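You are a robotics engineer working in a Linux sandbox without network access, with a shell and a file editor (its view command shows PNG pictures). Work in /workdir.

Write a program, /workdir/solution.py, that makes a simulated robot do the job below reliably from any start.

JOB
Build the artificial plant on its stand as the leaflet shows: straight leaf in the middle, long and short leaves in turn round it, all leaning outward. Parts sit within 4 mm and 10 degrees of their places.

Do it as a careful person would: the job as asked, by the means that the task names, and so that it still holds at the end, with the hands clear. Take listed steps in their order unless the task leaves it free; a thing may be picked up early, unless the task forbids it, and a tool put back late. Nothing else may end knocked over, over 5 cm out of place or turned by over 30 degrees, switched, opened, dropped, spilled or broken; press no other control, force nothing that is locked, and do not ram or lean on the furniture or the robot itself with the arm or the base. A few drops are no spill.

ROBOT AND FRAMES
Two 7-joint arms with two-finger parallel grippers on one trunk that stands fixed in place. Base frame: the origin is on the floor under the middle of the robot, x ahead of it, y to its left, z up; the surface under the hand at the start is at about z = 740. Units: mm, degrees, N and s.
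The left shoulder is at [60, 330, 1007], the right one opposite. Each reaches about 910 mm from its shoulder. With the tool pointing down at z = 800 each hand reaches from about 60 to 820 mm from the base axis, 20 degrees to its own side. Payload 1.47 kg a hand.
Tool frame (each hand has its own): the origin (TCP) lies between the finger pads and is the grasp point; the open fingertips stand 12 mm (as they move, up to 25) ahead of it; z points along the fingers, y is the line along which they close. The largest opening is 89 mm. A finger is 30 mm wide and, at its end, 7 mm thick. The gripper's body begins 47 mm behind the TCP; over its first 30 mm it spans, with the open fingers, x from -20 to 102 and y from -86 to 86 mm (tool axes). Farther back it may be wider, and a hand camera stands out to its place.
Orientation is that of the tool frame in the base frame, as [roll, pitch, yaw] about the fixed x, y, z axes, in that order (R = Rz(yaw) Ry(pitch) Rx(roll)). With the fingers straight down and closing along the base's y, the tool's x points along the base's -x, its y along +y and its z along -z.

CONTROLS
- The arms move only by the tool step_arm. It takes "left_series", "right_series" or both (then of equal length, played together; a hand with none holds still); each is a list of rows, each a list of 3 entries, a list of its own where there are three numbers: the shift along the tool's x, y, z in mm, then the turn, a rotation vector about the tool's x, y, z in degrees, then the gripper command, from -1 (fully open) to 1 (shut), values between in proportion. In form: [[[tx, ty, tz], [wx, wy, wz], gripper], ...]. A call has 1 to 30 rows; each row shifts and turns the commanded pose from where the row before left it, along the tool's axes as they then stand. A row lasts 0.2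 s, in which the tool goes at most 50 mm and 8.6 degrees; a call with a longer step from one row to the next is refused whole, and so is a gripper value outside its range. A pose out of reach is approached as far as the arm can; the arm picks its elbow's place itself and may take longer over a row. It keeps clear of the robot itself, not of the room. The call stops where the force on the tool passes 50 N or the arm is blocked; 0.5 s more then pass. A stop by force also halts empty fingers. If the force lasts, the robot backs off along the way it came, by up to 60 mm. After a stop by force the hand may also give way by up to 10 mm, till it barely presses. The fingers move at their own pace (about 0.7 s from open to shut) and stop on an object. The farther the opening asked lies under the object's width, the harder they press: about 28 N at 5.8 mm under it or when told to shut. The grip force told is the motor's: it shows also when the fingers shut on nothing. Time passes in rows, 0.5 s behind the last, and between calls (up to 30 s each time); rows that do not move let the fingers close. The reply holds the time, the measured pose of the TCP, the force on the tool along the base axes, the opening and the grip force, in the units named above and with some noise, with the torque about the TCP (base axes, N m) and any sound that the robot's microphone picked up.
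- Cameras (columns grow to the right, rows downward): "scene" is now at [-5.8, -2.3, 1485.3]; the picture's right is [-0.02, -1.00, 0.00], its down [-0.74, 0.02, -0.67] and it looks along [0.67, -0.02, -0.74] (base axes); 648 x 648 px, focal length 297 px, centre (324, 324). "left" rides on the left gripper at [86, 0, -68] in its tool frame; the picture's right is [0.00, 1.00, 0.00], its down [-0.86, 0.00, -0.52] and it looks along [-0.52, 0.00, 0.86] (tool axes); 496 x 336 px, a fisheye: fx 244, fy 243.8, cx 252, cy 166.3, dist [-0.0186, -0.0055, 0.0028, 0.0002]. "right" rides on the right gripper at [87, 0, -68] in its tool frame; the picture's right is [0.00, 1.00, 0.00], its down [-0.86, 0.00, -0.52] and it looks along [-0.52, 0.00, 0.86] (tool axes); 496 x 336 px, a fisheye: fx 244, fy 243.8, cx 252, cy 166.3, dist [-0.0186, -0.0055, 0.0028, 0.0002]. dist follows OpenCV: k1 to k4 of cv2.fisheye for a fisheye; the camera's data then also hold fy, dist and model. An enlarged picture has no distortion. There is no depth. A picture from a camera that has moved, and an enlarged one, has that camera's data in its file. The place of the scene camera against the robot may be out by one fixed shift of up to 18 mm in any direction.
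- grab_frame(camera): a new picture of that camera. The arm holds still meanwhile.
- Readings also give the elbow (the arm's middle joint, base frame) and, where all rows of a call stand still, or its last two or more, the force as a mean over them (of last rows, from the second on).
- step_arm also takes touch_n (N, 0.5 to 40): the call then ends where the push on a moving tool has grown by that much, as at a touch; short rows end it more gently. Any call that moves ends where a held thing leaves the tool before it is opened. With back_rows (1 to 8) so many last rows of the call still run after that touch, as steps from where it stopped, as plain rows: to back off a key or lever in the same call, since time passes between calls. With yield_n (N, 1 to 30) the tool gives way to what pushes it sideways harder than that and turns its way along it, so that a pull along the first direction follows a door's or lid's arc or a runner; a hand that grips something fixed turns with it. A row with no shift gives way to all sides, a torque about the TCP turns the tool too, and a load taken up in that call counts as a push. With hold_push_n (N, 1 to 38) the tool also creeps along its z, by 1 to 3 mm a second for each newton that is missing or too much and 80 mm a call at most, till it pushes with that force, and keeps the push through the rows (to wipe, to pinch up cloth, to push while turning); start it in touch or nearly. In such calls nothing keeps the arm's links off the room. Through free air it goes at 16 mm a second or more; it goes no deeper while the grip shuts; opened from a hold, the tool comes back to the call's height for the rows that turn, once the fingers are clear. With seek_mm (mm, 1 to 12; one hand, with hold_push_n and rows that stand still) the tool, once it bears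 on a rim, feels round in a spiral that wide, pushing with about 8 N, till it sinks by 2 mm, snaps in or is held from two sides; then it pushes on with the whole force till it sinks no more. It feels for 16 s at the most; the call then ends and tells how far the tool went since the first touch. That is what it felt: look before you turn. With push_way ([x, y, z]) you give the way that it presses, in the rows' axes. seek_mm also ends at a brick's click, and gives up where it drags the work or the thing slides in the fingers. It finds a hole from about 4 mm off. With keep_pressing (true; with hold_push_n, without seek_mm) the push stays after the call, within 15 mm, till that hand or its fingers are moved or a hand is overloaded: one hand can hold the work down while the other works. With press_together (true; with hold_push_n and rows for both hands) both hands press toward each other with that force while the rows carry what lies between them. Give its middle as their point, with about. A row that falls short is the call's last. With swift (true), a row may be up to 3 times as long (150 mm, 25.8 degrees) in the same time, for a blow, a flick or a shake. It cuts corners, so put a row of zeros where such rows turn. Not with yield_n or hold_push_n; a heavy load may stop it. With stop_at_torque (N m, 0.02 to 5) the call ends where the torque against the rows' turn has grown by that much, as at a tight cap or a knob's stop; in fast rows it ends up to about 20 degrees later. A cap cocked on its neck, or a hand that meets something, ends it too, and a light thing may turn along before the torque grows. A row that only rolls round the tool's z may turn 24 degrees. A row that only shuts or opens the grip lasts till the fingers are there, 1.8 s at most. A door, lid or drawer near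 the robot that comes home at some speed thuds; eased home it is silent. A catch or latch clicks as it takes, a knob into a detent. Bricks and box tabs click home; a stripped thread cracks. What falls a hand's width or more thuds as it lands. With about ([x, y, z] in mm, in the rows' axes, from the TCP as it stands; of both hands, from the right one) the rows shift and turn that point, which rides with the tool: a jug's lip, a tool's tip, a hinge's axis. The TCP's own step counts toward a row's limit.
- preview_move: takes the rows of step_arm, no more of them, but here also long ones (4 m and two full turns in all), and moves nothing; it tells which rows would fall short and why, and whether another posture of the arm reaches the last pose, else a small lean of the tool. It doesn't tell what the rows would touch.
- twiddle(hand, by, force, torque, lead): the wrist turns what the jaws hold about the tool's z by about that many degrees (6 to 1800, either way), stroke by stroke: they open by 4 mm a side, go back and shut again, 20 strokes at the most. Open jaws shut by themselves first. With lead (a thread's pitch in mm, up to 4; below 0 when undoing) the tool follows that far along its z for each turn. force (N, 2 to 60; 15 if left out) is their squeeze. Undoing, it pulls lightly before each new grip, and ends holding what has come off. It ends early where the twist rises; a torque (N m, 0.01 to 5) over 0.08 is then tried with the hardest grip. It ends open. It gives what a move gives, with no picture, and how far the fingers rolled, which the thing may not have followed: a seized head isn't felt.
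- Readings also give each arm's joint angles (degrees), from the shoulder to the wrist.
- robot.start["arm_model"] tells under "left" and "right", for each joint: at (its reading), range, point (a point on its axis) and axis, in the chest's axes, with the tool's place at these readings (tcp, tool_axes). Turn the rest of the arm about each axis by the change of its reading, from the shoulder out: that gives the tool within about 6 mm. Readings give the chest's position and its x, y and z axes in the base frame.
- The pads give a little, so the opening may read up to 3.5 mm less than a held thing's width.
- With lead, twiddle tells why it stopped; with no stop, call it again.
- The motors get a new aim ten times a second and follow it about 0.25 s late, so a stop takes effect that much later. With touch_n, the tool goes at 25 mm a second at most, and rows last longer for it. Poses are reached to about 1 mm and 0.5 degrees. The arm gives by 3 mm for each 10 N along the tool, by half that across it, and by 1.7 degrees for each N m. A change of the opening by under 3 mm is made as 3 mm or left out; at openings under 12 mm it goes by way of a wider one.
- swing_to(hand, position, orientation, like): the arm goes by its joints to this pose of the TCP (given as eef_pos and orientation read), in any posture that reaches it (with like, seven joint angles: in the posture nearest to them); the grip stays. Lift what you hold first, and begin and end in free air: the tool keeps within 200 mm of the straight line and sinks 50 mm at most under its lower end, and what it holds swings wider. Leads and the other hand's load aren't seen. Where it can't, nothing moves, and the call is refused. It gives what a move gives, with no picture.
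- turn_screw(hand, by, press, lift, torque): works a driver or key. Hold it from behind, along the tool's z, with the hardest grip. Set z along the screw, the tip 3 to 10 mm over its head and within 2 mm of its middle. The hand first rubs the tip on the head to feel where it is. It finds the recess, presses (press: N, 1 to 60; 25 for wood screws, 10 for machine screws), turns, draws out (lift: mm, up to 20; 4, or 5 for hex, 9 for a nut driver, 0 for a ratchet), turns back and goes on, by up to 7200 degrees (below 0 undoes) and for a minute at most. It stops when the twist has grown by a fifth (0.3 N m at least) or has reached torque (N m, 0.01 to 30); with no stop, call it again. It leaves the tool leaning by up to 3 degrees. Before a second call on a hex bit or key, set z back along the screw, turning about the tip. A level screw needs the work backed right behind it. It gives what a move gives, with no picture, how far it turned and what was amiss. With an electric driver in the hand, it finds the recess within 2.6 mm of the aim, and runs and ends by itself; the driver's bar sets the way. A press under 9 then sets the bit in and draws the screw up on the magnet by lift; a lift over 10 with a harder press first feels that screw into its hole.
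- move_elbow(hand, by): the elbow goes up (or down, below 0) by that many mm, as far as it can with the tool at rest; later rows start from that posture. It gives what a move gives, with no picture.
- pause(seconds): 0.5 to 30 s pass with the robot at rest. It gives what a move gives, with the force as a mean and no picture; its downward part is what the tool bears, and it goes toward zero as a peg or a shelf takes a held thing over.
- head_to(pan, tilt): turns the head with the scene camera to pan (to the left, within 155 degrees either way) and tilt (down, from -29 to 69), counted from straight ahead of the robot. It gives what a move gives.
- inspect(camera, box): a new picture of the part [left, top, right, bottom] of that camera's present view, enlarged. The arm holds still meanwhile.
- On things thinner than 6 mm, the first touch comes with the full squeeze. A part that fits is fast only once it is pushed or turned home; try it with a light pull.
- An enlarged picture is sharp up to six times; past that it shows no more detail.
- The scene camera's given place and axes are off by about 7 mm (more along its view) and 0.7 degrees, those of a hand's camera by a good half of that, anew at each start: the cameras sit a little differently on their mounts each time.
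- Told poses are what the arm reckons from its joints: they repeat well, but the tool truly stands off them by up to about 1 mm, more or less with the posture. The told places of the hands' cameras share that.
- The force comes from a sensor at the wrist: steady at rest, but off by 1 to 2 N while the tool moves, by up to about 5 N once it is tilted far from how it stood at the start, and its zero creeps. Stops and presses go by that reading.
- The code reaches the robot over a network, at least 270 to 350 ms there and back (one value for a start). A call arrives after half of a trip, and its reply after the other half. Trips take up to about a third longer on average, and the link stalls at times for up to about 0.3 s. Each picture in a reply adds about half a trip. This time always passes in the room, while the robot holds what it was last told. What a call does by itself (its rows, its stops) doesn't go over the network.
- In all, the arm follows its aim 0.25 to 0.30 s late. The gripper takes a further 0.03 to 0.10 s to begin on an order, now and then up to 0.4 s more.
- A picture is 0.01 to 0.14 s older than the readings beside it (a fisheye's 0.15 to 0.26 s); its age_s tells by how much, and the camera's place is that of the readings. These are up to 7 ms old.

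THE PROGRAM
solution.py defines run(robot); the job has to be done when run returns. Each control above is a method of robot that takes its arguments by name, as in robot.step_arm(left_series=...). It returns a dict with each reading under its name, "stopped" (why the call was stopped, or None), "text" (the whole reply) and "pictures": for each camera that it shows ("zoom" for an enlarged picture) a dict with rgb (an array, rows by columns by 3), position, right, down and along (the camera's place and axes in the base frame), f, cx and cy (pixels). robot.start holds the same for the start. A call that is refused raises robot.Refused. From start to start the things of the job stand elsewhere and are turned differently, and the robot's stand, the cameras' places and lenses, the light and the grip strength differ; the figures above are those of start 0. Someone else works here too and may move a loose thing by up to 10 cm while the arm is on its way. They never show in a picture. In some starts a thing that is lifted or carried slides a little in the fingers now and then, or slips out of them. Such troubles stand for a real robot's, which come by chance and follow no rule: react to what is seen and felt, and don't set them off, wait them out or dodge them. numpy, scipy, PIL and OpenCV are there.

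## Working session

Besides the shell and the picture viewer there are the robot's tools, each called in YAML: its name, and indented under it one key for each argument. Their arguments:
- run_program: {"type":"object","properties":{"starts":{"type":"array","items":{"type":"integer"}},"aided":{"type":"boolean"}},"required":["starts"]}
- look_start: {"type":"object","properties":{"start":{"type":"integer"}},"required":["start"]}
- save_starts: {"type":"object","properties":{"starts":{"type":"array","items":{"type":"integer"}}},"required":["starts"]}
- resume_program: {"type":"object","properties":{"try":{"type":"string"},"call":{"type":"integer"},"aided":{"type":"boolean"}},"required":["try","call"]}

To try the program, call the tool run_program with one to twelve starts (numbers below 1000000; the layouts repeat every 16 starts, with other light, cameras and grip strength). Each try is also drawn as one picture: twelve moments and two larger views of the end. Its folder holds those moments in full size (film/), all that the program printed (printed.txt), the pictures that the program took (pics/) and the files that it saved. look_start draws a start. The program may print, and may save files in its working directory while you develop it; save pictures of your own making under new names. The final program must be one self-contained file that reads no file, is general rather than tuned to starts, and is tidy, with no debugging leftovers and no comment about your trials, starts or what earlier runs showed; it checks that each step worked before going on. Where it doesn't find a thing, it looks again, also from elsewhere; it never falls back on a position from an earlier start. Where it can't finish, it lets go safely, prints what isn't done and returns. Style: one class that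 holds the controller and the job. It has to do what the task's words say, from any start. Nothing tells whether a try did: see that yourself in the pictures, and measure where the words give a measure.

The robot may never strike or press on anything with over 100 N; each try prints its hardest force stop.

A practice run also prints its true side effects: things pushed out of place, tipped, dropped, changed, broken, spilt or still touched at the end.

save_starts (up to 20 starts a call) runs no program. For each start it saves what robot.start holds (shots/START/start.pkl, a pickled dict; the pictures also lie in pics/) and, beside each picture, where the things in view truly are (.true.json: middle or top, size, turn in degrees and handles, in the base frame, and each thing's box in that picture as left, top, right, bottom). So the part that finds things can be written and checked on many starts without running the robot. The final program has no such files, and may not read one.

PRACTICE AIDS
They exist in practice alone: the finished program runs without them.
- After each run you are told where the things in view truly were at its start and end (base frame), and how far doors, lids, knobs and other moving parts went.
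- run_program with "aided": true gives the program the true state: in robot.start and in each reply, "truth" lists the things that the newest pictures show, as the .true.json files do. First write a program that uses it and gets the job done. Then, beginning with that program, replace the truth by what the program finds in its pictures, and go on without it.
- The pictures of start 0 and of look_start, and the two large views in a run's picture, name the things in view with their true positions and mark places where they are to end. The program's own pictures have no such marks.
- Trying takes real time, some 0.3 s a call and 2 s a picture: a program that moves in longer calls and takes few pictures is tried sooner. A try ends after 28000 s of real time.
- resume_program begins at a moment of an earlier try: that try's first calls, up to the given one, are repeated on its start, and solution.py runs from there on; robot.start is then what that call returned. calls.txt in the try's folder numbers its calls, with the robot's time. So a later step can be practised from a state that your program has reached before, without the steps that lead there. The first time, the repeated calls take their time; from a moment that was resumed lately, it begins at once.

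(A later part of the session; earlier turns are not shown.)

```bash
cd /workdir; cat dev/p4_job.py
```

```text
    def calibrate(self, distance):
        """Looks at the disc from several sides with both hands, to measure the cameras' places and the disc's."""
        disc, views = self.things["disc"], []
        for hand in SIDE:
            self.park(OTHER[hand])
            own = []
            for roll in np.radians([-130, -45, 45, 130]):
                own += self.look(hand, disc.T[:3, 3], 76, ["disc"], distance=distance, earlier=own, roll=roll)
            views += own
        for view in views:
            view.marks = self.disc_marks(view, disc.T)
        views = [view for view in views if view.marks is not None]
        counts = [sum(view.hand == hand for view in views) for hand in SIDE]
        self.require(min(counts) > 2, "the disc is not where it was seen")
        mounts, T, misfit = self.adjust(self.batches + [(disc.T, views)])
        self.log("calibrate", len(views), misfit, T[:3, 3], T[:3, 2] / DEG, [(m[:3, 3], turn_of(m) / DEG) for m in mounts.values()])
        self.require(misfit < 1.1, "the views of the disc disagree")
        self.mount, disc.T = mounts, T
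        for view in views:
            del view.maps, view.depth
        self.batches.append((T, views))

    # The survey

    def survey(self, spread):
        """Pictures the table from above, and finds anew everything that is not yet built in."""
        views, loose = [], [name for name, thing in self.things.items() if not thing.done]
        for hand in SIDE:
            self.park(hand)
        for hand in SIDE:
            self.park(OTHER[hand])
            for x, y, z, slant in STATIONS:
                place = np.array([x, y * SIDE[hand], z]) + spread * self.random.uniform(-1, 1, 3) * [1, 1, 0.4]
                if self.reach(hand, facing(place, [slant, 0, -1], -Y) @ inverse(CAMERA)):
                    views += [self.snap(hand, tile, loose) for tile in TILES]
        self.require(len(views) > 6, "the table could not be surveyed")
        self.floor = TABLE + 215
        forgotten = [self.things.pop(name) for name in loose if name != "leaflet"]
        if self.inset is None:
            self.find_table(views)
        self.find_leaflet(views)
        if not self.batches:
            self.find_upright("disc", views, alone=True)
            self.require("disc" in self.things, "the disc was not found")
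            self.calibrate(330)
            del self.things["disc"]
            for view in views:
                view.camera = view.told @ self.mount[view.hand]
            self.find_leaflet(views)
        for kind in TARGETS:
            if kind not in self.things:
                self.find_upright(kind, views)
        self.find_racks(views)
        if self.remaining()[0] in BLADES:
            sides = self.look_at_plant()
            self.find_planted(sides)
            views += sides
        self.find_leaves(views, [thing for thing in forgotten if thing.kind in BLADES])
        self.floor = TABLE

    def missing(self):
        return [kind for kind in dict.fromkeys(STEPS) if len(self.named(kind)) < STEPS.count(kind)]

    def remaining(self):
        steps = list(STEPS)
        for thing in self.things.values():
            if thing.done:
                steps.remove(thing.kind)
        return steps

    def undo(self, kind):
        """Notes that the parts of this kind, and all that come after them, are no longer known to sit right."""
        for thing in self.things.values():
            thing.done &= thing.kind not in STEPS[STEPS.index(kind):]

    def middle(self, name):
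        """The middle of a thing and the radius of a ball round it."""
        cloud = self.cloud(name)
        middle = (cloud.min(0) + cloud.max(0)) / 2
        return middle, np.linalg.norm(cloud - middle, axis=1).max()

    def peek_both(self, name):
        return [self.peek(hand, *self.middle(name), [name]) for hand in SIDE]

    def refit(self, name, views, slack=FREE, frame=None):
        """Fits a part anew to these views, and tells whether it is there."""
        if not views:
            return False
        thing, views = self.things[name], [self.shade(view, [name]) for view in views]
        if frame is None:
            frame = self.tool(thing.hand) if thing.hand else pose(self.middle(name)[0])
        T, match = self.fit_near(thing.kind, thing.T, views, slack, frame)
        self.log("refit", name, len(views), round(match, 2), (T - thing.T)[:3, 3], apart(T, thing.T)[1] / DEG, T[:2, 3])
        if match > 0.22:
            self.put(name, T)
        return match > 0.22

    def put(self, name, T):
        """Notes where a thing is."""
        thing = self.things[name]
        thing.T = shifted(T, max(TABLE - apply(T, thing.shape.cloud)[:, 2].min(), 0) * Z)
        if thing.hand:
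            thing.hold = inverse(self.tool(thing.hand)) @ thing.T

    def over_plant(self, name):
        return np.hypot(*(self.things[name].T[:3, 3] - self.site)[:2]) < SITE_RADIUS

    def stacked(self, name):
        """Whether the pot, the weight or the disc is off the table, on the parts under it."""
        return name in self.things and self.things[name].T[2, 3] > TABLE + 35

    def examine(self, name):
        """Looks at a part closely, and notes where it is and whether it sits in its place."""
        there = self.examine_leaf(name) if self.things[name].kind in BLADES else self.examine_upright(name)
        self.require(there, f"the {name} is not where it was thought to be")
        self.things[name].done = self.seated(name)

    def examine_leaf(self, name):
        leaf, (middle, radius) = self.things[name], self.middle(name)
        in_plant = self.remaining()[0] in BLADES and self.over_plant(name)
        faces = [side * leaf.T[:3, 1] - 0.8 * Z for side in (1, -1)]
        views = self.look_round(middle, radius + (20 if in_plant else 50), [name], faces if in_plant else STEEP)
        if not views:
            return False
        for key in self.named("rack"):
            rack = self.things[key]
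            T, match = self.fit(rack.shape, rack.T, [self.shade(view, [key]) for view in views], [8, 5, 3, 2], FLAT / 5)
            self.log("rack again", match, (T - rack.T)[:3, 3], apart(T, rack.T)[1] / DEG)
            rack.T = T if match > 0.3 else rack.T
        del self.things[name]
        if in_plant:
            self.find_planted(views)
        self.find_leaves(views, [leaf])
        if name not in self.things:
            return False
        T = self.things[name].T
        if T[2, 2] > 0.9 and abs(T[2, 3] - TABLE - RACK_HEIGHT) < 6:
            T[2, 3] = TABLE + RACK_HEIGHT
            self.refit(name, views, FREE / 5 * [1, 1, 0, 1, 1, 1], pose(T[:3, 3]))
        return True

    def examine_upright(self, name):
        thing, (middle, radius) = self.things[name], self.middle(name)
        raised = self.stacked(name)
        if raised and name == "pot":
            views = self.look_round(middle - 20 * Z, radius + 30, [name, "stand"], OBLIQUE, 3)
            self.refit("stand", views, FLAT / 5)
        else:
            views = self.look_round(middle, radius + 15, [name])
        if views and not raised:
            thing.T = self.scan(name, thing.T, views, 14)
        there = self.refit(name, views, FREE / 2 if raised else FLAT)
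        if there and name in SEATS and self.seated(name, 6):
            thing.T = self.seats(name)[0]
            if name == "disc":
                self.calibrate(220)
            else:
                self.refit(name, views, SLIDING)
        return there

    # The places of the parts

    def choose_site(self):
        """Where to build: near the front of the table, where both hands reach from above and little is in the way."""
        cells = CELLS[::2, ::2][self.inset[::2, ::2] > 100]
        cost = np.hypot(cells[:, 0] - 350, 2 * cells[:, 1]) / 50
        for name, thing in self.things.items():
            if name != "stand":
                distances = cKDTree(self.cloud(name)[:, :2]).query(cells[:, :2])[0]
                cost += (distances < SITE_RADIUS + 6) * (1.5 if thing.kind in STEPS else 100)
        return cells[np.argmin(cost)].astype(float)

    def seats(self, kind):
        """The poses that are right for a part of this kind and not yet taken."""
        if kind in BLADES:
            taken = [thing.T for thing in self.things.values() if thing.done and thing.kind == kind]
            slots = self.things["disc"].T @ leaf_seats(kind)
            return np.array([T for T in slots if all(apart(T, leaf)[0] > 15 for leaf in taken)])
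        yaw = yaw_of(self.things["stand"].T)
        if kind == "stand":
            return np.array([pose(self.site, (yaw + turn) * Z) for turn in np.radians([0, -20, 20])])
        base, height, _ = SEATS[kind]
        turns = np.radians(np.arange(0, 360, 60 if kind == "disc" else 15))
        return np.array([pose(self.things[base].T[:3, 3] + height * Z, (yaw + turn) * Z) for turn in turns])

    def seated(self, name, play=None):
        """Whether a part sits in a place that is right for it, on all that belongs under it."""
        thing, due = self.things[name], self.remaining()[0]
        if thing.kind != due and not (thing.kind in BLADES and due in BLADES):
            return False
        play = play or {"stand": 15, "pot": min(1.6 + 0.15 * self.attempts, 3.2)}.get(name, 4)
        height = 5 if thing.kind in BLADES else 3
        return any(np.hypot(*(T - thing.T)[:2, 3]) < play and abs(T - thing.T)[2, 3] < height
                   and apart(T, thing.T)[1] < 10 * DEG for T in self.seats(thing.kind))

    # Taking and putting

    @staticmethod
    def require(condition, trouble):
        if not condition:
            raise Trouble(trouble)

    def grasp_options(self, name):
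        """The ways to take a thing, in groups: the spot gripped, tool poses, costs, openings before the grip."""
        thing = self.things[name]
        if thing.kind in TARGETS:
            poses, costs = upright_grasps(thing.kind)
            return [("top", thing.T @ poses, costs, np.full(len(poses), GRIPS[thing.kind][0]))]
        poses, costs, ends, twisting = COLLAR_GRASPS
        in_slot = thing.T[2, 2] > 0.9
        upward = 0 if in_slot else np.arctan2(thing.T[2, 1], thing.T[2, 0])
        poses = pose(turn=(upward - ROLL_STEP * round(upward / ROLL_STEP)) * Z) @ poses
        usable = ((thing.T @ poses)[:, 2, 2] < -0.4) & ~(twisting & in_slot)
        poses, costs, ends = poses[usable], costs[usable], ends[usable]
        blade = cKDTree(thing.shape.cloud[thing.shape.cloud[:, 2] > 36])
        balls = carried(poses, gripper(18)[gripper(18)[:, 3] > 8])
        clear = (blade.query(balls[..., :3])[0] - balls[..., 3]).min(1) > 2
        poses, openings = poses[clear], GRIPS[thing.kind][0] + (ends[clear] - 12) / 2
        costs = costs[clear] + 4 * (self.hands_gap(thing.kind, poses).max(1) < 18)
        options = [("tip", thing.T @ blade_grasps(thing.kind), np.zeros(2), np.full(2, 26)),
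                   ("collar", thing.T @ poses, costs, openings),
                   ("collar", thing.T @ poses, costs + 1.5, openings - 8)]
        if abs(thing.T[2, 2]) < 0.6 and self.attempts % 3 < 2:
            poses, costs, openings = edge_grasps(thing.kind, thing.T)
            options.append(("edges", poses, costs + self.random.random(len(costs)), openings))
        return options

    @staticmethod
    def hands_gap(kind, grasps):
        """The gap between a hand at each of these grasps on a leaf and the other hand at each grasp on its blade."""
        first, gaps = carried(grasps, gripper(34)[gripper(34)[:, 3] > 6]), []
        for second in carried(blade_grasps(kind), gripper(26)):
            distances = cdist(first[..., :3].reshape(-1, 3), second[:, :3]) - second[:, 3]
            gaps.append((distances.min(1).reshape(first.shape[:2]) - first[..., 3]).min(1))
        return np.column_stack(gaps)

    def choose_grasp(self, name):
        """The best way to take a thing, with its cost, or None."""
        best, least = None, np.inf
        for (spot, poses, costs, openings), hand in product(self.grasp_options(name), SIDE):
            other = self.body(OTHER[hand], self.rest[OTHER[hand]])
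            gap, cost = self.room(hand, [name], other, table=False), np.full(len(poses), np.inf)
            hopeful = costs < least
            for opening in np.unique(openings[hopeful]):
                some, balls = np.flatnonzero(hopeful & (openings == opening)), gripper(opening)
                some = some[underside(carried(poses[some], balls)) > TABLE + 0.8]
                gaps = np.min([gap(carried(poses[some] @ pose(-back * Z), balls)) for back in (0, 20, 60)], 0)
                cost[some] = np.where(gaps > self.caution, costs[some] + 3 * np.exp(-gaps / 3), np.inf)
            some = np.flatnonzero(cost < least)
            if not len(some):
                continue
            tracks = np.stack([poses[some], poses[some] @ pose(-60 * Z), shifted(poses[some], 45 * Z)], 1)
            postures, strain = self.plan(hand, tracks)
            strain[self.room(hand, (), other)(self.arm_balls(hand, postures[:, 0])) < 10] = np.inf
            k = np.argmin(strain + cost[some])
            if strain[k] + cost[some[k]] < least:
                least = strain[k] + cost[some[k]]
                best = SimpleNamespace(hand=hand, spot=spot, cost=least, opening=openings[some[k]],
                                       posture=postures[k, 1], pose=inverse(self.things[name].T) @ poses[some[k]])
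        return best

    def holds(self, hand):
        return self.state[hand + "_grip_width"] > 0.8 and self.opening[hand] == 0

    def take(self, name, grasp):
        thing, hand = self.things[name], grasp.hand
        planned = thing.T
        self.log("grasp", name, hand, grasp.cost, grasp.spot, grasp.opening, (thing.T @ grasp.pose)[:3, 2], np.degrees(grasp.posture))
        self.park(OTHER[hand])
        self.jaws(hand, grasp.opening)
        self.require(self.travel(hand, grasp.posture), f"the way to the {name} is blocked")
        there = self.refit(name, [self.peek(hand, *self.middle(name), [name])], FLAT / 10)
        self.require(there and close(thing.T, planned, 6, 6), f"the {name} has moved")
        goal = thing.T @ grasp.pose
        if self.move(hand, goal @ pose(-35 * Z), 4, touch_n=5):
            self.move(hand, goal, 2.5, touch_n=4)
        if not close(self.tool(hand), goal, 3.5, 3):
            self.caution = min(self.caution + 3, 9)
            raise Trouble(f"the fingers met something on their way to the {name}")
        over_table = underside(carried(self.tool(hand), gripper(grasp.opening))) - TABLE
        if over_table < 4.5 and thing.kind in BLADES and not self.state["stopped"]:
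            self.move(hand, shifted(self.tool(hand), -(over_table + 1.5) * Z), 0.6, touch_n=2.5)
        width = self.jaws(hand, 0)
        self.require(GRIPS[thing.kind][1] < width < GRIPS[thing.kind][2], f"the fingers missed the {name}")
        thing.hand, thing.hold = hand, inverse(self.tool(hand)) @ thing.T
        lift = SEATS[name][2] if name in SEATS and self.stacked(name) else 45
< truncated lines 288-472 >
...ings[name].T)[:3, 3], np.degrees(stroke.posture))
        self.park(OTHER[hand])
        self.jaws(hand, 0)
        self.require(self.travel(hand, stroke.posture, shifted(tool, 45 * Z)), f"the way to the {name} is blocked")
        self.move(hand, shifted(tool, 15 * Z), 10)
        self.move(hand, shifted(tool, -8 * Z), 1.2, touch_n=3)
        down = (-tool[2, :3]).tolist()
        self.move(hand, shifted(self.aim[hand], stroke.shift), 2, touch_n=10, hold_push_n=3.5, push_way=down)
        self.things[name].T = stroke.outcome
        self.move(hand, shifted(self.tool(hand), 45 * Z), 12)
        self.jaws(hand, 40)

    # The steps of the job

    def place_stand(self, name):
        stand = self.things[name]
        goal = self.bring(name, self.seats(name), 30)
        self.lower(name, goal)
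        self.let_go(stand.hand)
        stand.T = goal

    def stack(self, name):
        """Sets the pot on the stand, or the weight or the disc in the pot."""
        thing, (base, _, height) = self.things[name], SEATS[name]
        hand, seat = thing.hand, self.things[base].T
        goal = self.bring(name, self.seats(name), height, TARGETS)
        middle = (self.middle(name)[0] + self.middle(base)[0]) / 2
        views = self.look_round(middle, 135, [name, base], OBLIQUE, hand=OTHER[hand])
        if views and not (self.refit(base, views, SLIDING) and close(self.things[base].T, seat, 5, 5)):
            self.undo(base)
            raise Trouble(f"the {base} has moved")
        goal = shifted(goal, (self.things[base].T - seat)[:3, 3])
        views.append(self.peek(hand, *self.middle(name), [name]))
        self.refit(name, views, HANGING if name == "weight" else FREE / 2)
        self.require(self.lower(name, goal, exact=True) < 15, f"the {name} does not go down to its place")
        self.let_go(hand)
        thing.T = goal

    def meeting(self, name):
        """Postures in which the hand at a leaf's collar can meet the other one, and that one's grasp on the blade."""
        thing, count = self.things[name], 600
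        giver, taker, grasps = thing.hand, OTHER[thing.hand], blade_grasps(thing.kind)
        tools = (self.seats(thing.kind)[:, None] @ grasps).reshape(-1, 4, 4)
        tracks = np.stack([tools, shifted(tools, 60 * Z), tools @ pose(-55 * Z)], 1)
        ahead = self.plan(taker, tracks)[1].reshape(-1, len(grasps)).min(0)
        ahead[self.hands_gap(thing.kind, inverse(thing.hold)[None])[0] < 14] = np.inf
        which = self.random.integers(len(grasps), size=count)
        places = self.random.uniform([400, -200, 880], [680, 200, 1080], (count, 3))
        ways = self.random.uniform([-0.3, 0.3, -1], [1, 1, 0], (count, 3)) * [1, SIDE[giver], 1]
        takes = np.array([facing(place, way, self.random.normal(size=3)) for place, way in zip(places, ways)])
        gives = takes @ np.linalg.inv(thing.hold @ grasps)[which]
        taking, cost = self.plan(taker, np.stack([takes, takes @ pose(-70 * Z)], 1))
        giving, more = self.plan(giver, np.stack([gives, gives @ pose(-70 * Z)], 1))
        cost += more + ahead[which] + (places[:, 2] - 880) / 200
        for hand, postures in ((taker, taking), (giver, giving)):
            gap = self.room(hand, other=MAST)
            gaps = np.minimum(self.posture_gap(hand, postures[:, 0], gap), self.posture_gap(hand, postures[:, 1], gap))
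            cost += np.where(gaps > 25, 2 * np.exp(-abs(gaps) / 40), np.inf)
        for k in np.argsort(cost)[:min(np.isfinite(cost).sum(), 30)]:
            pairs = [(giver, giving[k, 0]), (taker, taking[k, 0])]
            if all(self.room(hand, other=self.body(*other))(self.arm_balls(hand, posture[None]))[0] > 25
                   for (hand, posture), other in zip(pairs, pairs[::-1])):
                self.log("meeting", cost[k], places[k], takes[k, :3, 2], gives[k, :3, 2], np.degrees(giving[k, 0]), np.degrees(taking[k, 0]))
                return giving[k, 0], taking[k, 1], grasps[which[k]]
        raise Trouble(f"the {name} cannot be handed over from this grip")

    def hand_over(self, name):
        """Passes a leaf from the hand at its collar to the other one, which takes its blade from the tip."""
        thing = self.things[name]
        giver, taker = thing.hand, OTHER[thing.hand]
        self.jaws(taker, 26)
        for _ in range(3):
            giving, taking, grasp = self.meeting(name)
            arrived = self.travel(giver, giving)
            self.require(arrived and self.holds(giver), f"the {name} was not brought to the other hand")
            self.require(self.travel(taker, taking), "the other hand could not come to it")
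            planned = thing.T @ grasp
            self.require(self.refit(name, self.peek_both(name)), f"the {name} has shifted in the hand")
            if close(planned, thing.T @ grasp, 20, 12):
                break
            self.park(taker)
        else:
            raise Trouble(f"the {name} does not stay still in the hand")
        self.move(taker, thing.T @ grasp @ pose(-70 * Z))
        self.require(self.move(taker, thing.T @ grasp, 5, touch_n=4), "the other hand met something")
        self.require(0.8 < self.jaws(taker, 0) < 8, f"the other hand missed the {name}")
        thing.hand, thing.hold = taker, inverse(grasp)
        self.let_go(giver, 70)
        self.require(self.holds(taker), f"the {name} slipped out")
        self.require(self.refit(name, self.peek_both(name), PINCHED), f"the {name} has shifted in the hand")

    def sight(self, name, slot):
        """Measures a held leaf over its slot with both cameras, each set right by what it sees of the disc."""
        thing, disc = self.things[name], self.things["disc"]
        point = apply(disc.T @ slot, 15 * Z)
        views = [self.peek(hand, point, 62, ["disc"]) for hand in (thing.hand, OTHER[thing.hand])]
        slack = np.array([2, 2, 0, 0, 0, 0.005])
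        fits = [self.fit(disc.shape.mouths, disc.T, [view], [3, 2, 1, 0.5, 0.5], slack) for view in views]
        self.log("disc", [(round(m, 2), (T - disc.T)[:3, 3], (yaw_of(T) - yaw_of(disc.T)) / DEG) for T, m in fits])
        self.require(max(match for _, match in fits) > 0.15, "the disc has moved")
        if all(match > 0.15 for _, match in fits):
            disc.T = fits[0][0]
            views[1].camera = shifted(views[1].camera, (disc.T - fits[1][0])[:3, 3])
        self.require(self.refit(name, views, PINCHED), f"the {name} has shifted in the hand")
        self.put(name, self.fit(thing.shape.foot, thing.T, views, [1, 0.5, 0.5], np.array([0.5, 0.5, 0.5, 0, 0, 0]))[0])

    def insert(self, name):
        """Stands a leaf that is held by its blade in a free slot, or in the socket."""
        thing, disc = self.things[name], self.things["disc"]
        hand, helper = thing.hand, OTHER[thing.hand]
        self.park(helper)
        slot = inverse(disc.T) @ self.bring(name, self.seats(thing.kind), ENTRY[thing.kind], TARGETS)
        self.move(hand, disc.T @ slot @ pose((PEG + 16) * Z) @ inverse(thing.hold), 15)
        faces = [side * (disc.T @ slot)[:3, 1] - 0.9 * Z for side in (1, -1)]
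        views = self.look(helper, apply(disc.T @ slot, 15 * Z), 62, [name, "disc"], faces, 220)
        self.require(views, "the other camera cannot see the slot")
        self.sight(name, slot)
        offsets = [0 * Z] + [size * heading(k * 90 * DEG + turn)
                             for size, turn in ((0.7, 0), (1.2, 45 * DEG)) for k in (1, 3, 0, 2)]
        for _ in range(16):
            hover = slot @ pose(offsets[0] + (PEG + 4) * Z)
            if not self.align(name, disc.T @ hover):
                self.put(name, shifted(thing.T, -4 * Z))
                self.move(hand, shifted(self.tool(hand), 8 * Z))
            self.sight(name, slot)
            self.log("error", 10 * (apply(inverse(disc.T @ slot) @ thing.T, -PEG * Z)), turn_of(inverse(disc.T @ slot) @ thing.T) / DEG)
            if self.end_error(name, disc.T @ hover) < 0.6 and close(thing.T, disc.T @ hover, 3, 2):
                self.move(hand, shifted(self.aim[hand], -(PEG + 7) * disc.T[:3, 2]), 1.0, touch_n=4)
                height = apply(inverse(disc.T @ slot), thing.T[:3, 3])[2]
                self.log("inserted", height)
                if height < PEG - 8:
                    break
                self.move(hand, shifted(self.aim[hand], 5 * Z), 2)
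                offsets.append(offsets.pop(0))
        else:
            raise Trouble(f"the {name} does not go into its slot")
        self.let_go(hand, 70, 24)
        thing.T = disc.T @ slot

    def hindrance(self, name):
        """A part that has to be moved first: one that lies on or in the thing, or anything on the stand's place."""
        if name in SEATS and self.stacked(name):
            return next((other for other in STEPS[3:STEPS.index(name):-1] if self.stacked(other)), None)
        cloud = self.cloud(name)
        for other, thing in self.things.items():
            if other != name and thing.kind in STEPS and not thing.done:
                points = self.cloud(other)
                if name == "stand" and np.hypot(*(points - self.site)[:, :2].T).min() < SITE_RADIUS:
                    return other
                rise = (points[:, None, 2] - cloud[:, 2])[cdist(points[:, :2], cloud[:, :2]) < 4]
                if thing.kind in BLADES and len(rise) and np.median(rise) > 0 and cdist(points, cloud).min() < 12:
                    return other
        return None

    def easiest(self, kind):
        """The part of this kind that is the easiest to get into its place."""
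        costs = {}
        for name in self.named(kind):
            if not self.things[name].done:
                grasp = self.choose_grasp(name)
                cost = (grasp.cost if grasp else 30) + 10 * bool(self.hindrance(name))
                costs[name] = 0 if self.seated(name) else cost
        self.require(costs, f"no {kind} {'leaf ' * (kind in BLADES)}was found")
        return min(costs, key=costs.get)

    def serves(self, name, grasp):
        """Whether a part that is held like this can be built in, or handed over, without being laid down first."""
        if grasp.spot != "collar":
            return grasp.spot != "edges"
        square = 12.5 < self.state[grasp.hand + "_grip_width"] < 24
        return square and self.hands_gap(self.things[name].kind, grasp.pose[None]).max() >= 18

    def advance(self, kind):
        """Puts a part of this kind in its place, or does one thing that has to be done before that."""
        if kind == "stand":
            self.site = self.choose_site()
        wanted = self.easiest(kind)
        name = wanted if self.seated(wanted) else self.hindrance(wanted) or wanted
        self.examine(name)
        if self.things[name].done:
            return
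        grasp = self.choose_grasp(name)
        if not grasp:
            self.require(self.things[name].kind in BLADES, f"the {name} cannot be gripped where it is")
            stroke = self.choose_stroke(name)
            if not stroke.blockers:
                self.push(name, stroke)
                return
            name = stroke.blockers[0]
            self.examine(name)
            grasp = self.choose_grasp(name)
            self.require(grasp, f"the {name} cannot be gripped where it is")
        self.take(name, grasp)
        if name != wanted or not self.serves(name, grasp):
            self.set_aside(name)
            return
        if grasp.spot == "collar":
            self.hand_over(name)
        (self.insert if kind in BLADES else self.stack if kind in SEATS else self.place_stand)(name)
        self.examine(name)

    def check_pot(self):
        """What goes into the light pot can nudge it; if it is too far off the stand's middle, it has to be set anew."""
        middle, radius = self.middle("pot")
        views = self.look_round(middle - 20 * Z, radius + 30, TARGETS, OBLIQUE, 3)
        if self.refit("stand", views, FLAT / 5) and self.refit("pot", views, SLIDING):
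            offset = np.hypot(*(self.things["pot"].T - self.things["stand"].T)[:2, 3])
            self.log("pot offset", offset, (self.things["pot"].T - self.things["stand"].T)[:2, 3])
            if offset > min(2.8 + 0.1 * self.attempts, 3.8):
                self.undo("pot")

    def review(self):
        """Looks at the finished plant once more, and takes back the leaves that no longer sit right."""
        views = self.look_at_plant()
        for name in [name for kind in BLADES for name in self.named(kind)]:
            thing = self.things[name]
            thing.done = False
            thing.done = self.refit(name, views, STANDING, thing.T) and self.seated(name)
            if not thing.done:
                self.examine(name)

    def free_hands(self):
        """Lays down what is held, draws the empty hands back and takes both arms out of the way."""
        held = {thing.hand: name for name, thing in self.things.items() if thing.hand and self.holds(thing.hand)}
        for hand in SIDE:
            if hand not in held:
                self.let_go(hand, 50 * (self.tool(hand)[2, 3] < 1100))
                self.park(hand)
        for hand, name in held.items():
            thing = self.things[name]
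            in_plant = self.over_plant(name) and thing.T[2, 3] < TABLE + 260
            self.move(hand, shifted(self.tool(hand), (ENTRY.get(thing.kind, 70) if in_plant else 30) * Z), 12)
            try:
                self.set_aside(name)
            except Trouble:
                if self.holds(hand):
                    self.move(hand, shifted(self.tool(hand), (TABLE - self.cloud(name)[:, 2].min()) * Z), 3, touch_n=4)
                self.let_go(hand)
            self.park(hand)

    def build(self, surveyed=False):
        """Works through the steps; after any trouble, or a measurement that gives nothing, it surveys anew."""
        fewest, troubled = len(STEPS), False
        while self.remaining() and self.attempts < 20:
            try:
                for count in range(0 if surveyed else 2):
                    self.survey(70 * (count > 0 or troubled))
                    if "leaflet" in self.things and not self.missing():
                        break
                surveyed, kind = True, self.remaining()[0]
                self.advance(kind)
                if kind in ("weight", "disc") and self.things[kind].done:
                    self.check_pot()
                if not self.remaining():
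                    self.review()
            except (Trouble, self.robot.Refused, LookupError, ValueError) as trouble:
                print(f"Looking again: {trouble}.")
                surveyed, troubled = False, True
                self.free_hands()
            self.attempts = 0 if len(self.remaining()) < fewest else self.attempts + 1
            fewest = min(fewest, len(self.remaining()))
        for hand in SIDE:
            self.park(hand)
        print(f"Not done: {', '.join(self.remaining())}." if self.remaining() else "The plant is built.")
```

```bash
cd /workdir; sed -n 285,475p dev/p4_job.py
```

```text
        self.require(GRIPS[thing.kind][1] < width < GRIPS[thing.kind][2], f"the fingers missed the {name}")
        thing.hand, thing.hold = hand, inverse(self.tool(hand)) @ thing.T
        lift = SEATS[name][2] if name in SEATS and self.stacked(name) else 45
        self.move(hand, shifted(goal, lift * Z), 12)
        self.require(self.holds(hand), f"the {name} slipped out")
        self.caution = 0.0

    def bring(self, name, goals, height, skip=()):
        """Carries a held thing to this height over the best of these poses, and tells which that is."""
        hand = self.things[name].hand
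        tools = goals @ inverse(self.things[name].hold)
        postures, cost = self.plan(hand, np.stack([shifted(tools, height * Z), tools, tools @ pose(-55 * Z)], 1))
        gaps = np.minimum(self.room(hand, table=False)(carried(tools, gripper(self.state[hand + "_grip_width"] + 14))),
                          self.room(hand, skip, table=False)(carried(tools, self.hand_balls(hand))))
        cost += np.where(gaps > 1, 2 * np.exp(-abs(gaps) / 25), np.inf)
        cost += 0.5 * abs(postures[:, 0] - self.joints(hand)).max(1)
        k = np.argmin(cost)
        self.require(np.isfinite(cost[k]), f"the {name} cannot be put down from this grip")
        self.require(self.travel(hand, postures[k, 0]) and self.holds(hand), f"the {name} was not brought to its place")
        return goals[k]

    def end_error(self, name, goal):
        """How far a part's lower end stands beside where it would be at the goal."""
        thing = self.things[name]
        return np.hypot(*apply(inverse(goal) @ thing.T, thing.shape.cloud[:, 2].min() * Z)[:2])

    def align(self, name, goal):
        """Nudges a held part till its lower end is at the goal, and tells whether it touched nothing on the way."""
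        thing, hand = self.things[name], self.things[name].hand
        end, unloaded = thing.shape.cloud[:, 2].min() * Z, np.array(self.state[hand + "_contact_force"])
        sway = np.radians([1, 1, 0.3] if thing.kind in BLADES else [0, 0, 1])
        for count in range(10):
            turn = self.random.uniform(-1, 1, 3) * sway * min(count / 4, 0.8)
            self.move(hand, goal @ pose(end, turn) @ pose(-end) @ inverse(thing.hold), 2.5, touch_n=4)
            self.require(self.holds(hand), f"the {name} slipped out")
            if self.state["stopped"] or np.linalg.norm(self.state[hand + "_contact_force"] - unloaded) > 4:
                self.log("contact in align")
                return False
            if self.end_error(name, goal) < 0.25 + 0.03 * count:
                break
        return True

    def lower(self, name, goal, exact=False):
        """Lowers a held thing to a pose till it bears on something, and tells how far above that pose it stopped."""
        thing, hand = self.things[name], self.things[name].hand
        tool, height = goal @ inverse(thing.hold), (thing.T - goal)[2, 3]
        self.move(hand, shifted(tool, height * Z))
        if exact:
            free = self.align(name, shifted(goal, 30 * Z)) and self.align(name, shifted(goal, 8 * Z))
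        else:
            free = self.move(hand, shifted(tool, min(height, 8) * Z), 2.5, touch_n=4)
        if free:
            self.move(hand, shifted(self.aim[hand], -13 * Z), 1.0, touch_n=4)
        self.require(self.holds(hand), f"the {name} slipped out")
        self.log("above", (thing.T - goal)[:3, 3])
        return (thing.T - goal)[2, 3]

    def let_go(self, hand, back=60.0, wider=16.0):
        if not self.opening[hand]:
            self.jaws(hand, self.state[hand + "_grip_width"] + wider)
        for thing in self.things.values():
            thing.hand = None if thing.hand == hand else thing.hand
        self.move(hand, self.tool(hand) @ pose(-back * Z), 15)

    def set_aside(self, name):
        """Lays a held thing down on a free part of the table, away from the plant."""
        thing, cells, goals = self.things[name], CELLS[self.inset > 125], []
        others = cKDTree(np.vstack([self.cloud(other) for other in self.things if other != name])[:, :2])
        cells = cells[(cells[:, 0] < 680) & (cells[:, 1] * SIDE[thing.hand] > -200)]
        cells = cells[(np.linalg.norm(cells - self.site, axis=1) > 220) & (others.query(cells[:, :2])[0] > 45)]
        for cell in self.random.permutation(cells)[:800]:
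            T = pose(turn=self.random.uniform(0, 7) * Z)
            if thing.kind in BLADES:
                T = T @ pose(turn=self.random.normal(size=3) * [0.6, 0.6, 0]) @ pose(turn=np.pi * X) @ thing.hold
            cloud = apply(T, thing.shape.cloud)
            lowest = min(cloud[:, 2].min(), underside(carried(T @ inverse(thing.hold), gripper(36))) - 1)
            shift = cell - [*cloud.mean(0)[:2], lowest]
            space = others.query((cloud[::5] + shift)[:, :2], distance_upper_bound=60)[0].min()
            if space > 15:
                goals.append((cloud[:, 2].max() - lowest - min(space, 60) / 2, shifted(T, shift)))
        self.require(goals, f"there is no free place for the {name}")
        goals.sort(key=lambda each: each[0])
        self.lower(name, self.bring(name, np.array([T for _, T in goals[:100]]), 45))
        self.let_go(thing.hand)

    def awkwardness(self, poses, obstacles):
        """How hard a leaf would be to grip, and to push on, at each of these poses."""
        collars, axes = poses[:, :3, 3], poses[:, :3, 2]
        rays = (collars - np.array([arm.points[0] for arm in self.arms.values()])[:, None]) * [1, 1, 0]
        beyond = (np.linalg.norm(rays, axis=2) - 715 - 85 * (unit(rays) * axes).sum(2) ** 2).min(0)
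        far = np.linalg.norm(rays + 50 * axes * [1, 1, 0], axis=2).min(0) - 820
        space = np.min([tree.query(collars, distance_upper_bound=60)[0] for tree in obstacles.values()], 0)
        tried = sum(np.exp(-np.linalg.norm((poses - T)[:, :3] @ [0, 0, 30, 1], axis=1) / 15) for T in self.ungripped)
        return np.maximum(beyond, 0) / 15 + np.maximum(far, 0) / 5 + np.maximum(60 - space, 0) / 6 + 3 * tried

    def sliding(self, name, starts, ways, on_blade, gyration, cone):
        """A leaf's poses after each 10 mm of a fingertip's strokes; points of the table's plane are complex numbers."""
        thing = self.things[name]
        centre = apply(thing.T, midrib(thing.kind, 0.2)[:3, 3])
        rim, starts = (self.cloud(name)[::3] - centre) @ PLANE, starts - centre @ PLANE
        passed = 1e3 * np.outer(on_blade, thing.shape.cloud[::3, 2] > 20)
        shift, turn = 0 * starts, 1 + 0 * starts
        for step in range(1, 81):
            finger = (starts + 2 * step * ways - shift) / turn
            arm = rim[(abs(rim - finger[:, None]) + passed).argmin(1)]
            normal = (arm - finger) / abs(arm - finger)
            force = gyration ** 2 * ways / turn + arm * (ways / turn * arm.conj()).real
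            force = normal * np.exp(1j * np.clip(np.angle(force / normal), -cone, cone))
            spin = (force * arm.conj()).imag / gyration ** 2
            amount = np.maximum(9 - abs(arm - finger), 0) / np.maximum(((force + 1j * spin * arm) / normal).real, 0.5)
            shift, turn = shift + amount * force * turn, turn * np.exp(1j * amount * spin)
            if step % 5 == 0:
                poses = np.tile(np.eye(4), (len(starts), 1, 1))
                poses[:, :3, :3] = Rotation.from_rotvec(np.outer(np.angle(turn), Z)).as_matrix()
                poses[:, :3, 3] = centre + level(shift)
                yield poses @ shifted(thing.T, -centre)

    def strokes(self, name, skip):
        """Strokes of a fingertip, from beside a leaf or from its blade against its collar, that make it easier to grip.

        Each is given as start, shift and the leaf's pose after it, the best first, judged by two ways of sliding.
        """
        thing, count = self.things[name], 1500
        rim, spot = self.cloud(name)[::3] @ PLANE, apply(thing.T, midrib(thing.kind, 0.2)[:3, 3])
        around = self.random.choice(rim, count) + 40 * np.exp(7j * self.random.random(count))
        nearest = rim[abs(rim - around[:, None]).argmin(1)]
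        on_blade = np.arange(count) < count // 10
        normals = np.where(on_blade, -thing.T[:3, 2] @ PLANE, nearest - around)
        ways = normals / abs(normals) * np.exp(1j * self.random.uniform(-0.9, 0.9, count))
        starts = np.where(on_blade, spot @ PLANE, nearest - ways * self.random.uniform(10, 35, count))
        obstacles = {key: cKDTree(self.cloud(key)) for key in self.things if key not in skip}
        gaps = {key: tree.query(self.cloud(name)[::15])[0].min() for key, tree in obstacles.items()}
        costs = np.outer(np.arange(1, 17) / 10, np.ones(count))
        for gyration, cone in ((35, 0.4), (65, 0.6)):
            outcomes, harm = list(self.sliding(name, starts, ways, on_blade, gyration, cone)), np.zeros(count)
            for poses, cost in zip(outcomes, costs):
                points = carried(poses, as_balls(thing.shape.cloud[::15], 0))[..., :3]
                for key in (key for key in gaps if gaps[key] < 190):
                    meets = obstacles[key].query(points, distance_upper_bound=15)[0].min(1) < min(gaps[key] - 3, 12)
                    harm[meets] = np.maximum(harm[meets], 3 if self.things[key].kind in BLADES else np.inf)
                inset = ndimage.map_coordinates(self.inset, ((points - CELLS[0, 0])[..., :2] / CELL).T, order=0)
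                harm[inset.min(0) < 15] = np.inf
                cost += (harm + self.awkwardness(poses, obstacles)) / 2
        starts, best = np.where(on_blade[:, None], spot, level(starts) + TABLE * Z), costs.argmin(0)
        return [(starts[k], level(10 * (best[k] + 1) * ways[k]), outcomes[best[k]][k])
                for k in np.argsort(costs.min(0))[:np.isfinite(costs[0]).sum()]]

    def choose_stroke(self, name):
        """The best stroke on a leaf that the nearer hand can make, with the leaves that are in its way."""
        thing, hand, count = self.things[name], nearer_hand(self.middle(name)[0]), 60
        self.ungripped.append(thing.T)
        movable = [key for key, other in self.things.items()
                   if other.kind in BLADES and self.middle(key)[0][2] < TABLE + 35 and self.choose_grasp(key)]
        corners = grid([-15, 15], [-7, 7], [fingertip(0)])
        gap = self.room(hand, [name, *movable], self.body(OTHER[hand], self.rest[OTHER[hand]]), table=False)
        for start, shift, outcome in self.strokes(name, [name, *movable])[:900]:
            ray = (start - self.arms[hand].points[0]) * [1, 1, 0]
            tilts = np.clip((np.linalg.norm(ray) - 680) / 4 + self.random.uniform(-12, 25, count), 0, 62) * DEG
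            ways = np.tan(tilts)[:, None] * unit(unit(ray) + self.random.normal(size=(count, 3)) * [0.2, 0.2, 0]) - Z
            tools = np.array([facing(start, way, self.random.normal(size=3)) for way in ways])
            tips = corners @ tools[:, :3, :3].swapaxes(1, 2)
            lowest = tips[..., 2].min(1)
            weights = np.exp((lowest[:, None] - tips[..., 2]) / 3)[..., None]
            tools[:, :3, 3] -= (tips * weights).sum(1) / weights.sum(1) * [1, 1, 0] + np.outer(lowest, Z)
            tracks = np.stack([shifted(tools, by) for by in (45 * Z, 0 * Z, *np.linspace(shift / 16, shift, 16))], 1)
            balls = carried(tracks, gripper(0))
            own = self.cloud(name)[(thing.shape.cloud[:, 2] < 20) | (start[2] == TABLE)]
            clear = (cKDTree(own).query(balls[:, 1, :, :3])[0] - balls[:, 1, :, 3]).min(1) > 1
            clear &= underside(balls[:, 1]) > TABLE - 0.5
            if clear.any():
                clear[clear] = gap(balls[clear]).min(1) > 2
            if clear.any():
                postures, strain = self.plan(hand, tracks[clear][:, [0, 1, -1]])
                strain[np.min([gap(self.arm_balls(hand, postures[:, k])) for k in (1, 2)], 0) < 5] = np.inf
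                k = np.argmin(strain + tilts[clear])
                if np.isfinite(strain[k]):
                    path = between(thing.T, outcome, np.linspace(0, 1, 12))
                    swept = np.vstack([*carried(path, as_balls(thing.shape.cloud[::15], 15)), *balls[clear][k]])
                    blockers = [key for key in movable
                                if (cdist(self.cloud(key), swept[:, :3]) - swept[:, 3]).min() < 10]
                    return SimpleNamespace(hand=hand, posture=postures[k, 0], tool=tools[clear][k], shift=shift,
                                           outcome=outcome, blockers=blockers)
        raise Trouble(f"the {name} cannot be gripped or pushed where it lies")

    def push(self, name, stroke):
        """Slides a leaf that cannot be gripped where it lies toward a place where it can."""
        hand, tool = stroke.hand, stroke.tool
        self.log("push", name, tool[:3, 3], stroke.shift, tool[:3, 2], (stroke.outcome - self.things[name].T)[:3, 3], np.degrees(stroke.posture))
        self.park(OTHER[hand])
        self.jaws(hand, 0)
        self.require(self.travel(hand, stroke.posture, shifted(tool, 45 * Z)), f"the way to the {name} is blocked")
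```

```bash
cd /workdir; cat dev/tail.py; cat dev/p0_geo.py; cat dev/lg dev/seg dev/sum; cat /tmp/pot.py
```

```text
import pickle, time, traceback
np.set_printoptions(suppress=True, precision=1, linewidth=200)
MAXBAD = 25
LOG = open("log.txt", "w")
def fmt(a):
    if isinstance(a, (float, np.floating)): return "%.2f" % a
    if isinstance(a, (list, tuple)): return "[" + " ".join(map(fmt, a)) + "]"
    return str(a)
class Spy:
    def __init__(s, robot): s.r = robot; s.start = robot.start; s.Refused = robot.Refused; s.n = 0; s.shots = []; s.P = None; s.truth = None
    chaos = None; line = ""
    def spoil(s, k):
        h = "left" if "left_series" in k else "right"; rows = k[h + "_series"]
        held = [n for n, t in s.P.things.items() if t.hand == h]
        if not held or s.P.opening[h]: s.count[h] = None; return
        if s.count.get(h) is None:
            kind = s.P.things[held[0]].kind; key = (kind, s.P.remaining().count(kind))
            s.count[h] = int(s.rng.integers(3, 40)) if key not in s.hit and s.rng.random() < s.chaos.get(kind, s.chaos["leaf"]) else 9999
            if s.count[h] < 99: s.hit.add(key)
        s.count[h] -= len(rows)
        if s.count[h] < 0 and "touch_n" not in k:
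            at = max(len(rows) + s.count[h], 0); w = s.P.state[h + "_grip_width"] + 22
            rows = [list(r) for r in rows[:at + 2]] + [[[0, 0, 0], [0, 0, 0], 1]] * 3
            k[h + "_series"] = [[a, b, g if i < at else 1 - 2 * w / OPEN] for i, (a, b, g) in enumerate(rows)][:30]
            s.count[h] = 9999; return h
    def start_chaos(s, **p):
        s.chaos = p; s.count = {}; s.hit = set(); s.rng = np.random.default_rng(int(s.start["pictures"]["scene"]["rgb"].sum()))
    def __getattr__(s, name):
        def call(**k):
            cut = name == "step_arm" and s.chaos and s.spoil(k)
            try:
                r = getattr(s.r, name)(**k)
                if cut:
                    s.n += 1; r = s.r.step_arm(**{cut + "_series": [[[0, 0, 0], [0, 0, 0], 1]]}); r["stopped"] = "CHAOS the held thing left the tool"
            except s.r.Refused as x:
                print("  ! refused", name, x, file=LOG, flush=True); raise
            s.n += 1
            if r.get("truth"):
                s.truth = r["truth"]; tt = {t["name"].split()[-1]: t for t in (s.truth["things"] if isinstance(s.truth, dict) else s.truth)}
                line = " ".join("%s %s" % (n, (np.array(tt[n]["centre"]) - (n == "stand") * 12.3 * heading((tt[n]["yaw"] - 90) * DEG))[:2]) for n in ("stand", "pot", "weight", "disc") if n in tt and tt[n]["centre"][0] < 400)
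                if line != getattr(s, "line", ""): print("truth", s.n, line, file=LOG)
                s.line = line
            if name == "inspect":
                z = dict(r["pictures"]["zoom"], cam=k["camera"], call=s.n, state={a: b for a, b in s.P.state.items() if a[:4] in ("left", "righ")}, truth=r.get("truth"),
                         things={n: (t.kind, t.T.copy(), t.hand, t.done) for n, t in s.P.things.items()}, mount=dict(s.P.mount))
                z["rgb"] = cv2.imencode(".png", z["rgb"])[1]; s.shots.append(z)
                print("  #%d shot %d %s" % (s.n, len(s.shots) - 1, k["camera"]), file=LOG)
            elif name in ("step_arm", "swing_to"):
                h = k.get("hand") or ("left" if "left_series" in k else "right")
                print("  #%d %s %s" % (s.n, name[:4], h[0]), len(k.get(h + "_series", [])), "T" if "touch_n" in k else "", np.array(r[h + "_eef_pos"]), np.round(r[h + "_joint angles"]).astype(int),
                      "w", r[h + "_grip_width"], "F", np.array(r[h + "_contact_force"]), r["stopped"] or "", file=LOG, flush=True)
            return r
        return call
class Dev(Planter):
    def log(self, *a): print(*map(fmt, a), file=LOG, flush=True)
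    def follow(self, hand, poses, stride=35.0, **o):
        ok = super().follow(hand, poses, stride, **o); d, a = apart(self.tool(hand), poses[-1])
        print("     off %.2f %.2f" % (d, a / DEG), "" if ok else "SHORT", file=LOG); return ok
    caution = 0.0; attempts = 0; ungripped = []
    def free_hands(self):
        import sys
        self.log("TROUBLE", sys.exc_info()[1], "@", self.robot.n); self.bad = getattr(self, "bad", 0) + 1
        if not isinstance(sys.exc_info()[1], Trouble): traceback.print_exc(file=LOG); print("BUG")
        super().free_hands()
        if self.bad > MAXBAD: raise SystemError("too many troubles")
KEEP = "things batches mount inset site floor white caution opening aim rest arms random".split()
def traced(name):
    def call(self, *a, **k):
        pickle.dump({k_: getattr(self, k_) for k_ in KEEP if hasattr(self, k_)} | {"n": self.robot.n}, open("ck%d.pkl" % self.robot.n, "wb"))
        self.log("==", name, [x for x in a if isinstance(x, (str, int))], "@", self.robot.n)
        return getattr(Planter, name)(self, *a, **k)
    return call
for _n in "survey advance stack hand_over insert set_aside push review".split():
    if hasattr(Planter, _n): setattr(Dev, _n, traced(_n))
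def run(robot):
    spy = Spy(robot)
    if CK:
        import base64, zlib
        d = pickle.loads(zlib.decompress(base64.b64decode(CK))); spy.n = d.pop("n")
        P = spy.P = Dev.__new__(Dev); P.robot = spy; P.state = dict(robot.start); P.__dict__.update(d)
        for t in P.things.values(): t.shape = SHAPES.get(t.kind, t.shape)
    else:
        P = spy.P = Dev(spy)
    t0 = time.time()
    try:
        MODE(P)
    except Exception:
        traceback.print_exc(file=LOG); print(traceback.format_exc()[-100:])
    P.log("real", time.time() - t0, "cpu", time.process_time(), "sim", P.state["time"], "calls", spy.n)
    pickle.dump(dict(shots=spy.shots, white=P.white, start={k: v for k, v in robot.start.items()}, things={n: (t.kind, t.T, t.hand, t.done) for n, t in P.things.items()}), open("shots.pkl", "wb"))
"""Builds the artificial plant: stand, pot, weight, pebble disc, then seven leaves.

Lengths are in mm and angles in radians; a pose is a 4 x 4 matrix in the base frame.
"""
from itertools import product
from types import SimpleNamespace

import cv2
import numpy as np
from scipy import ndimage
from scipy.interpolate import CubicSpline
from scipy.optimize import least_squares
from scipy.sparse.csgraph import dijkstra
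from scipy.spatial import cKDTree
from scipy.spatial.distance import cdist
from scipy.spatial.transform import Rotation

X, Y, Z = np.eye(3)
PLANE = np.array([1, 1j, 0])
DEG = np.pi / 180
TABLE = 740.0
SIDE = {"left": 1.0, "right": -1.0}
OTHER = {"left": "right", "right": "left"}


class Trouble(Exception):
    """A step did not work out."""


def nearer_hand(point):
    return "left" if point[1] > 0 else "right"


def unit(v):
    v = np.asarray(v, float)
    return v / np.maximum(np.linalg.norm(v, axis=-1, keepdims=True), 1e-12)


def pose(place=(0, 0, 0), turn=(0, 0, 0)):
    """A pose from a place and a rotation vector or matrix."""
    T = np.eye(4)
    T[:3, :3] = turn if np.ndim(turn) == 2 else cv2.Rodrigues(np.array(turn, float))[0]
    T[:3, 3] = place
    return T


def facing(place, z, x):
    """A pose whose z axis is z and whose x axis is as near to x as it can be."""
    z = unit(z)
    y = unit(np.cross(z, x))
    return pose(place, np.column_stack([np.cross(y, z), y, z]))


def inverse(T):
    return pose(-T[:3, :3].T @ T[:3, 3], T[:3, :3].T)


def apply(T, points):
    return np.asarray(points) @ T[:3, :3].T + T[:3, 3]


def carried(poses, balls):
    """Balls, each as middle and radius, as they lie at each of these poses."""
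    middles = balls[:, :3] @ poses[..., :3, :3].swapaxes(-1, -2) + poses[..., None, :3, 3]
    return as_balls(middles, balls[:, 3])


def as_balls(middles, radius):
    return np.concatenate([middles, (np.zeros(np.shape(middles)[:-1]) + radius)[..., None]], -1)


def underside(balls):
    return (balls[..., 2] - balls[..., 3]).min(-1)


def shifted(T, by):
    return pose(by) @ T


def moved(T, frame, change):
    """A pose after a shift along a frame's axes and a turn about them."""
    return frame @ pose(change[:3], change[3:]) @ inverse(frame) @ T


def turn_of(T):
    return Rotation.from_matrix(T[..., :3, :3]).as_rotvec()


def apart(A, B):
    """The distance and the angle between two poses."""
    return np.linalg.norm(A[:3, 3] - B[:3, 3]), np.linalg.norm(turn_of(inverse(A) @ B))


def close(A, B, distance, degrees):
    return bool(np.all(np.less(apart(A, B), [distance, degrees * DEG])))


def between(A, B, shares):
    turn = turn_of(inverse(A) @ B)
    return np.array([shifted(A, k * (B - A)[:3, 3]) @ pose(turn=k * turn) for k in shares])


def heading(angle):
    return np.array([np.cos(angle), np.sin(angle), 0.0])


def level(numbers):
    """Level vectors from complex numbers."""
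    return np.stack([numbers.real, numbers.imag, 0 * numbers.real], -1)


def yaw_of(T):
    return np.arctan2(T[1, 0], T[0, 0])


def grid(*axes):
    return np.stack(np.meshgrid(*axes, indexing="ij"), -1).reshape(-1, len(axes)).astype(float)


def circle(radius, height, count=24):
    a = np.arange(count) * 2 * np.pi / count
    return np.column_stack([radius * np.cos(a), radius * np.sin(a), np.full(count, float(height))])


def loft(rings):
    """The convex edges of the solid through these rings, each as middle and two face normals."""
    rings = np.asarray(rings, float)
    ahead = np.roll(rings, -1, 1)
    sides = unit(np.cross(ahead[1:] - rings[:-1], rings[1:] - ahead[:-1]))
    caps = unit(np.cross(rings, ahead).sum(1))[:, None] + np.zeros_like(rings)
    faces = np.concatenate([-caps[:1], sides, caps[-1:]])
    edges = np.concatenate([
        np.concatenate([(rings[1:] + rings[:-1]) / 2, np.roll(sides, 1, 1), sides, rings[1:] - rings[:-1]], -1),
        np.concatenate([(rings + ahead) / 2, faces[1:], faces[:-1], ahead - rings], -1)]).reshape(-1, 4, 3)
    return edges[(np.cross(edges[:, 1], edges[:, 2]) * unit(edges[:, 3])).sum(1) > 1e-3, :3]


def painted(points, outward):
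    """Edges of a patch of colour on a level face, in the form that loft gives."""
    return np.stack([points, 0.02 * outward + Z, 0.02 * outward - Z], 1)


def placed(T, edges):
    edges = edges @ T[:3, :3].T
    edges[:, 0] += T[:3, 3]
    return edges
#!/bin/bash
# lg run [grep-pattern]: compact log
f=$(ls -d /workdir/runs/$1 /workdir/runs/$1* 2>/dev/null | head -1)/log.txt
if [ "$2" = all ]; then sed -e ':a;N;$!ba;s/\n     off/ off/g' $f | sed 's/  */ /g'; else grep -v '^  #\|^     off' $f | sed 's/  */ /g'; fi
#!/bin/bash
# seg run from to
/workdir/dev/lg $1 all | awk -v a=$2 -v b=$3 '{ if (match($0,/^ ?#[0-9]+/)) { n=substr($0,RSTART,RLENGTH); gsub(/[ #]/,"",n); n+=0 } if (n>=a && n<=b) print }' | cut -c1-${4:-170}
#!/bin/bash
# sum run [from] [to]: one-line summary
/workdir/dev/seg $1 ${2:-0} ${3:-99999} | grep "^==\|TROUBLE\|^grasp\|^inserted\|^real" | grep -v "== advance\|== stack\|== hand_over" | sed -e 's/^\(grasp [a-z]* leaf [0-9] [lr]\)[a-z]* \([0-9.]*\).*/\1 \2/' -e 's/^\(grasp [a-z]* [lr]\)[a-z]* \([0-9.]*\).*/\1 \2/' -e 's/== //' -e 's/ leaf//' | awk '{printf "%s | ", $0} END {print ""}'
import numpy as np
D="""27_51 334 2 -102 345 0;27_53 344 12 -141 349 4;27_54 340 4 -112 351 2;27_55 359 5 108 350 2;27_57 348 -11 -12 350 1;27_58 339 -5 -70 350 -1;27_59 337 -5 -70 348 1;27_60 354 -11 18 350 1;27_61 338 -5 -70 349 0;27_49 339 4 -110 351 1;28_49 340 -4 -70 352 1;28_52 338 -4 -76 351 0;28_56 365 -12 13 363 0;28_62 346 -12 -18 351 0;28_63 361 27 125 351 20;28_64 351 4 -110 363 1;28_66 361 8 124 350 1;28_65 337 2 -110 348 -2;28_68 338 -4 -77 351 0;28_72 365 -14 13 362 0;28_78 347 -12 -17 352 -1;28_79 360 24 125 350 16;29_67 338 3 -104 353 2;29_69 341 11 -142 352 0;29_70 339 6 -112 351 0;29_71 362 3 108 350 -2;29_73 356 -10 33 347 1;29_74 337 -5 -70 348 1;29_75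 339 4 -110 350 0;29_76 354 -12 18 351 0;29_77 339 5 -111 350 0;29_82 361 14 124 352 8"""
for r in D.split(';'):
    n,*v=r.split(); x,y,t,px,py=map(float,v); a=np.radians(t-90); e=np.array([px-x,py-y])+12.3*np.array([np.cos(a),np.sin(a)])
    print(n,e.round(1),'%.1f'%np.hypot(*e),'dir to leg %.0f'%((np.degrees(np.arctan2(e[1],e[0])-a)+60)%120-60),end=' | ')
```

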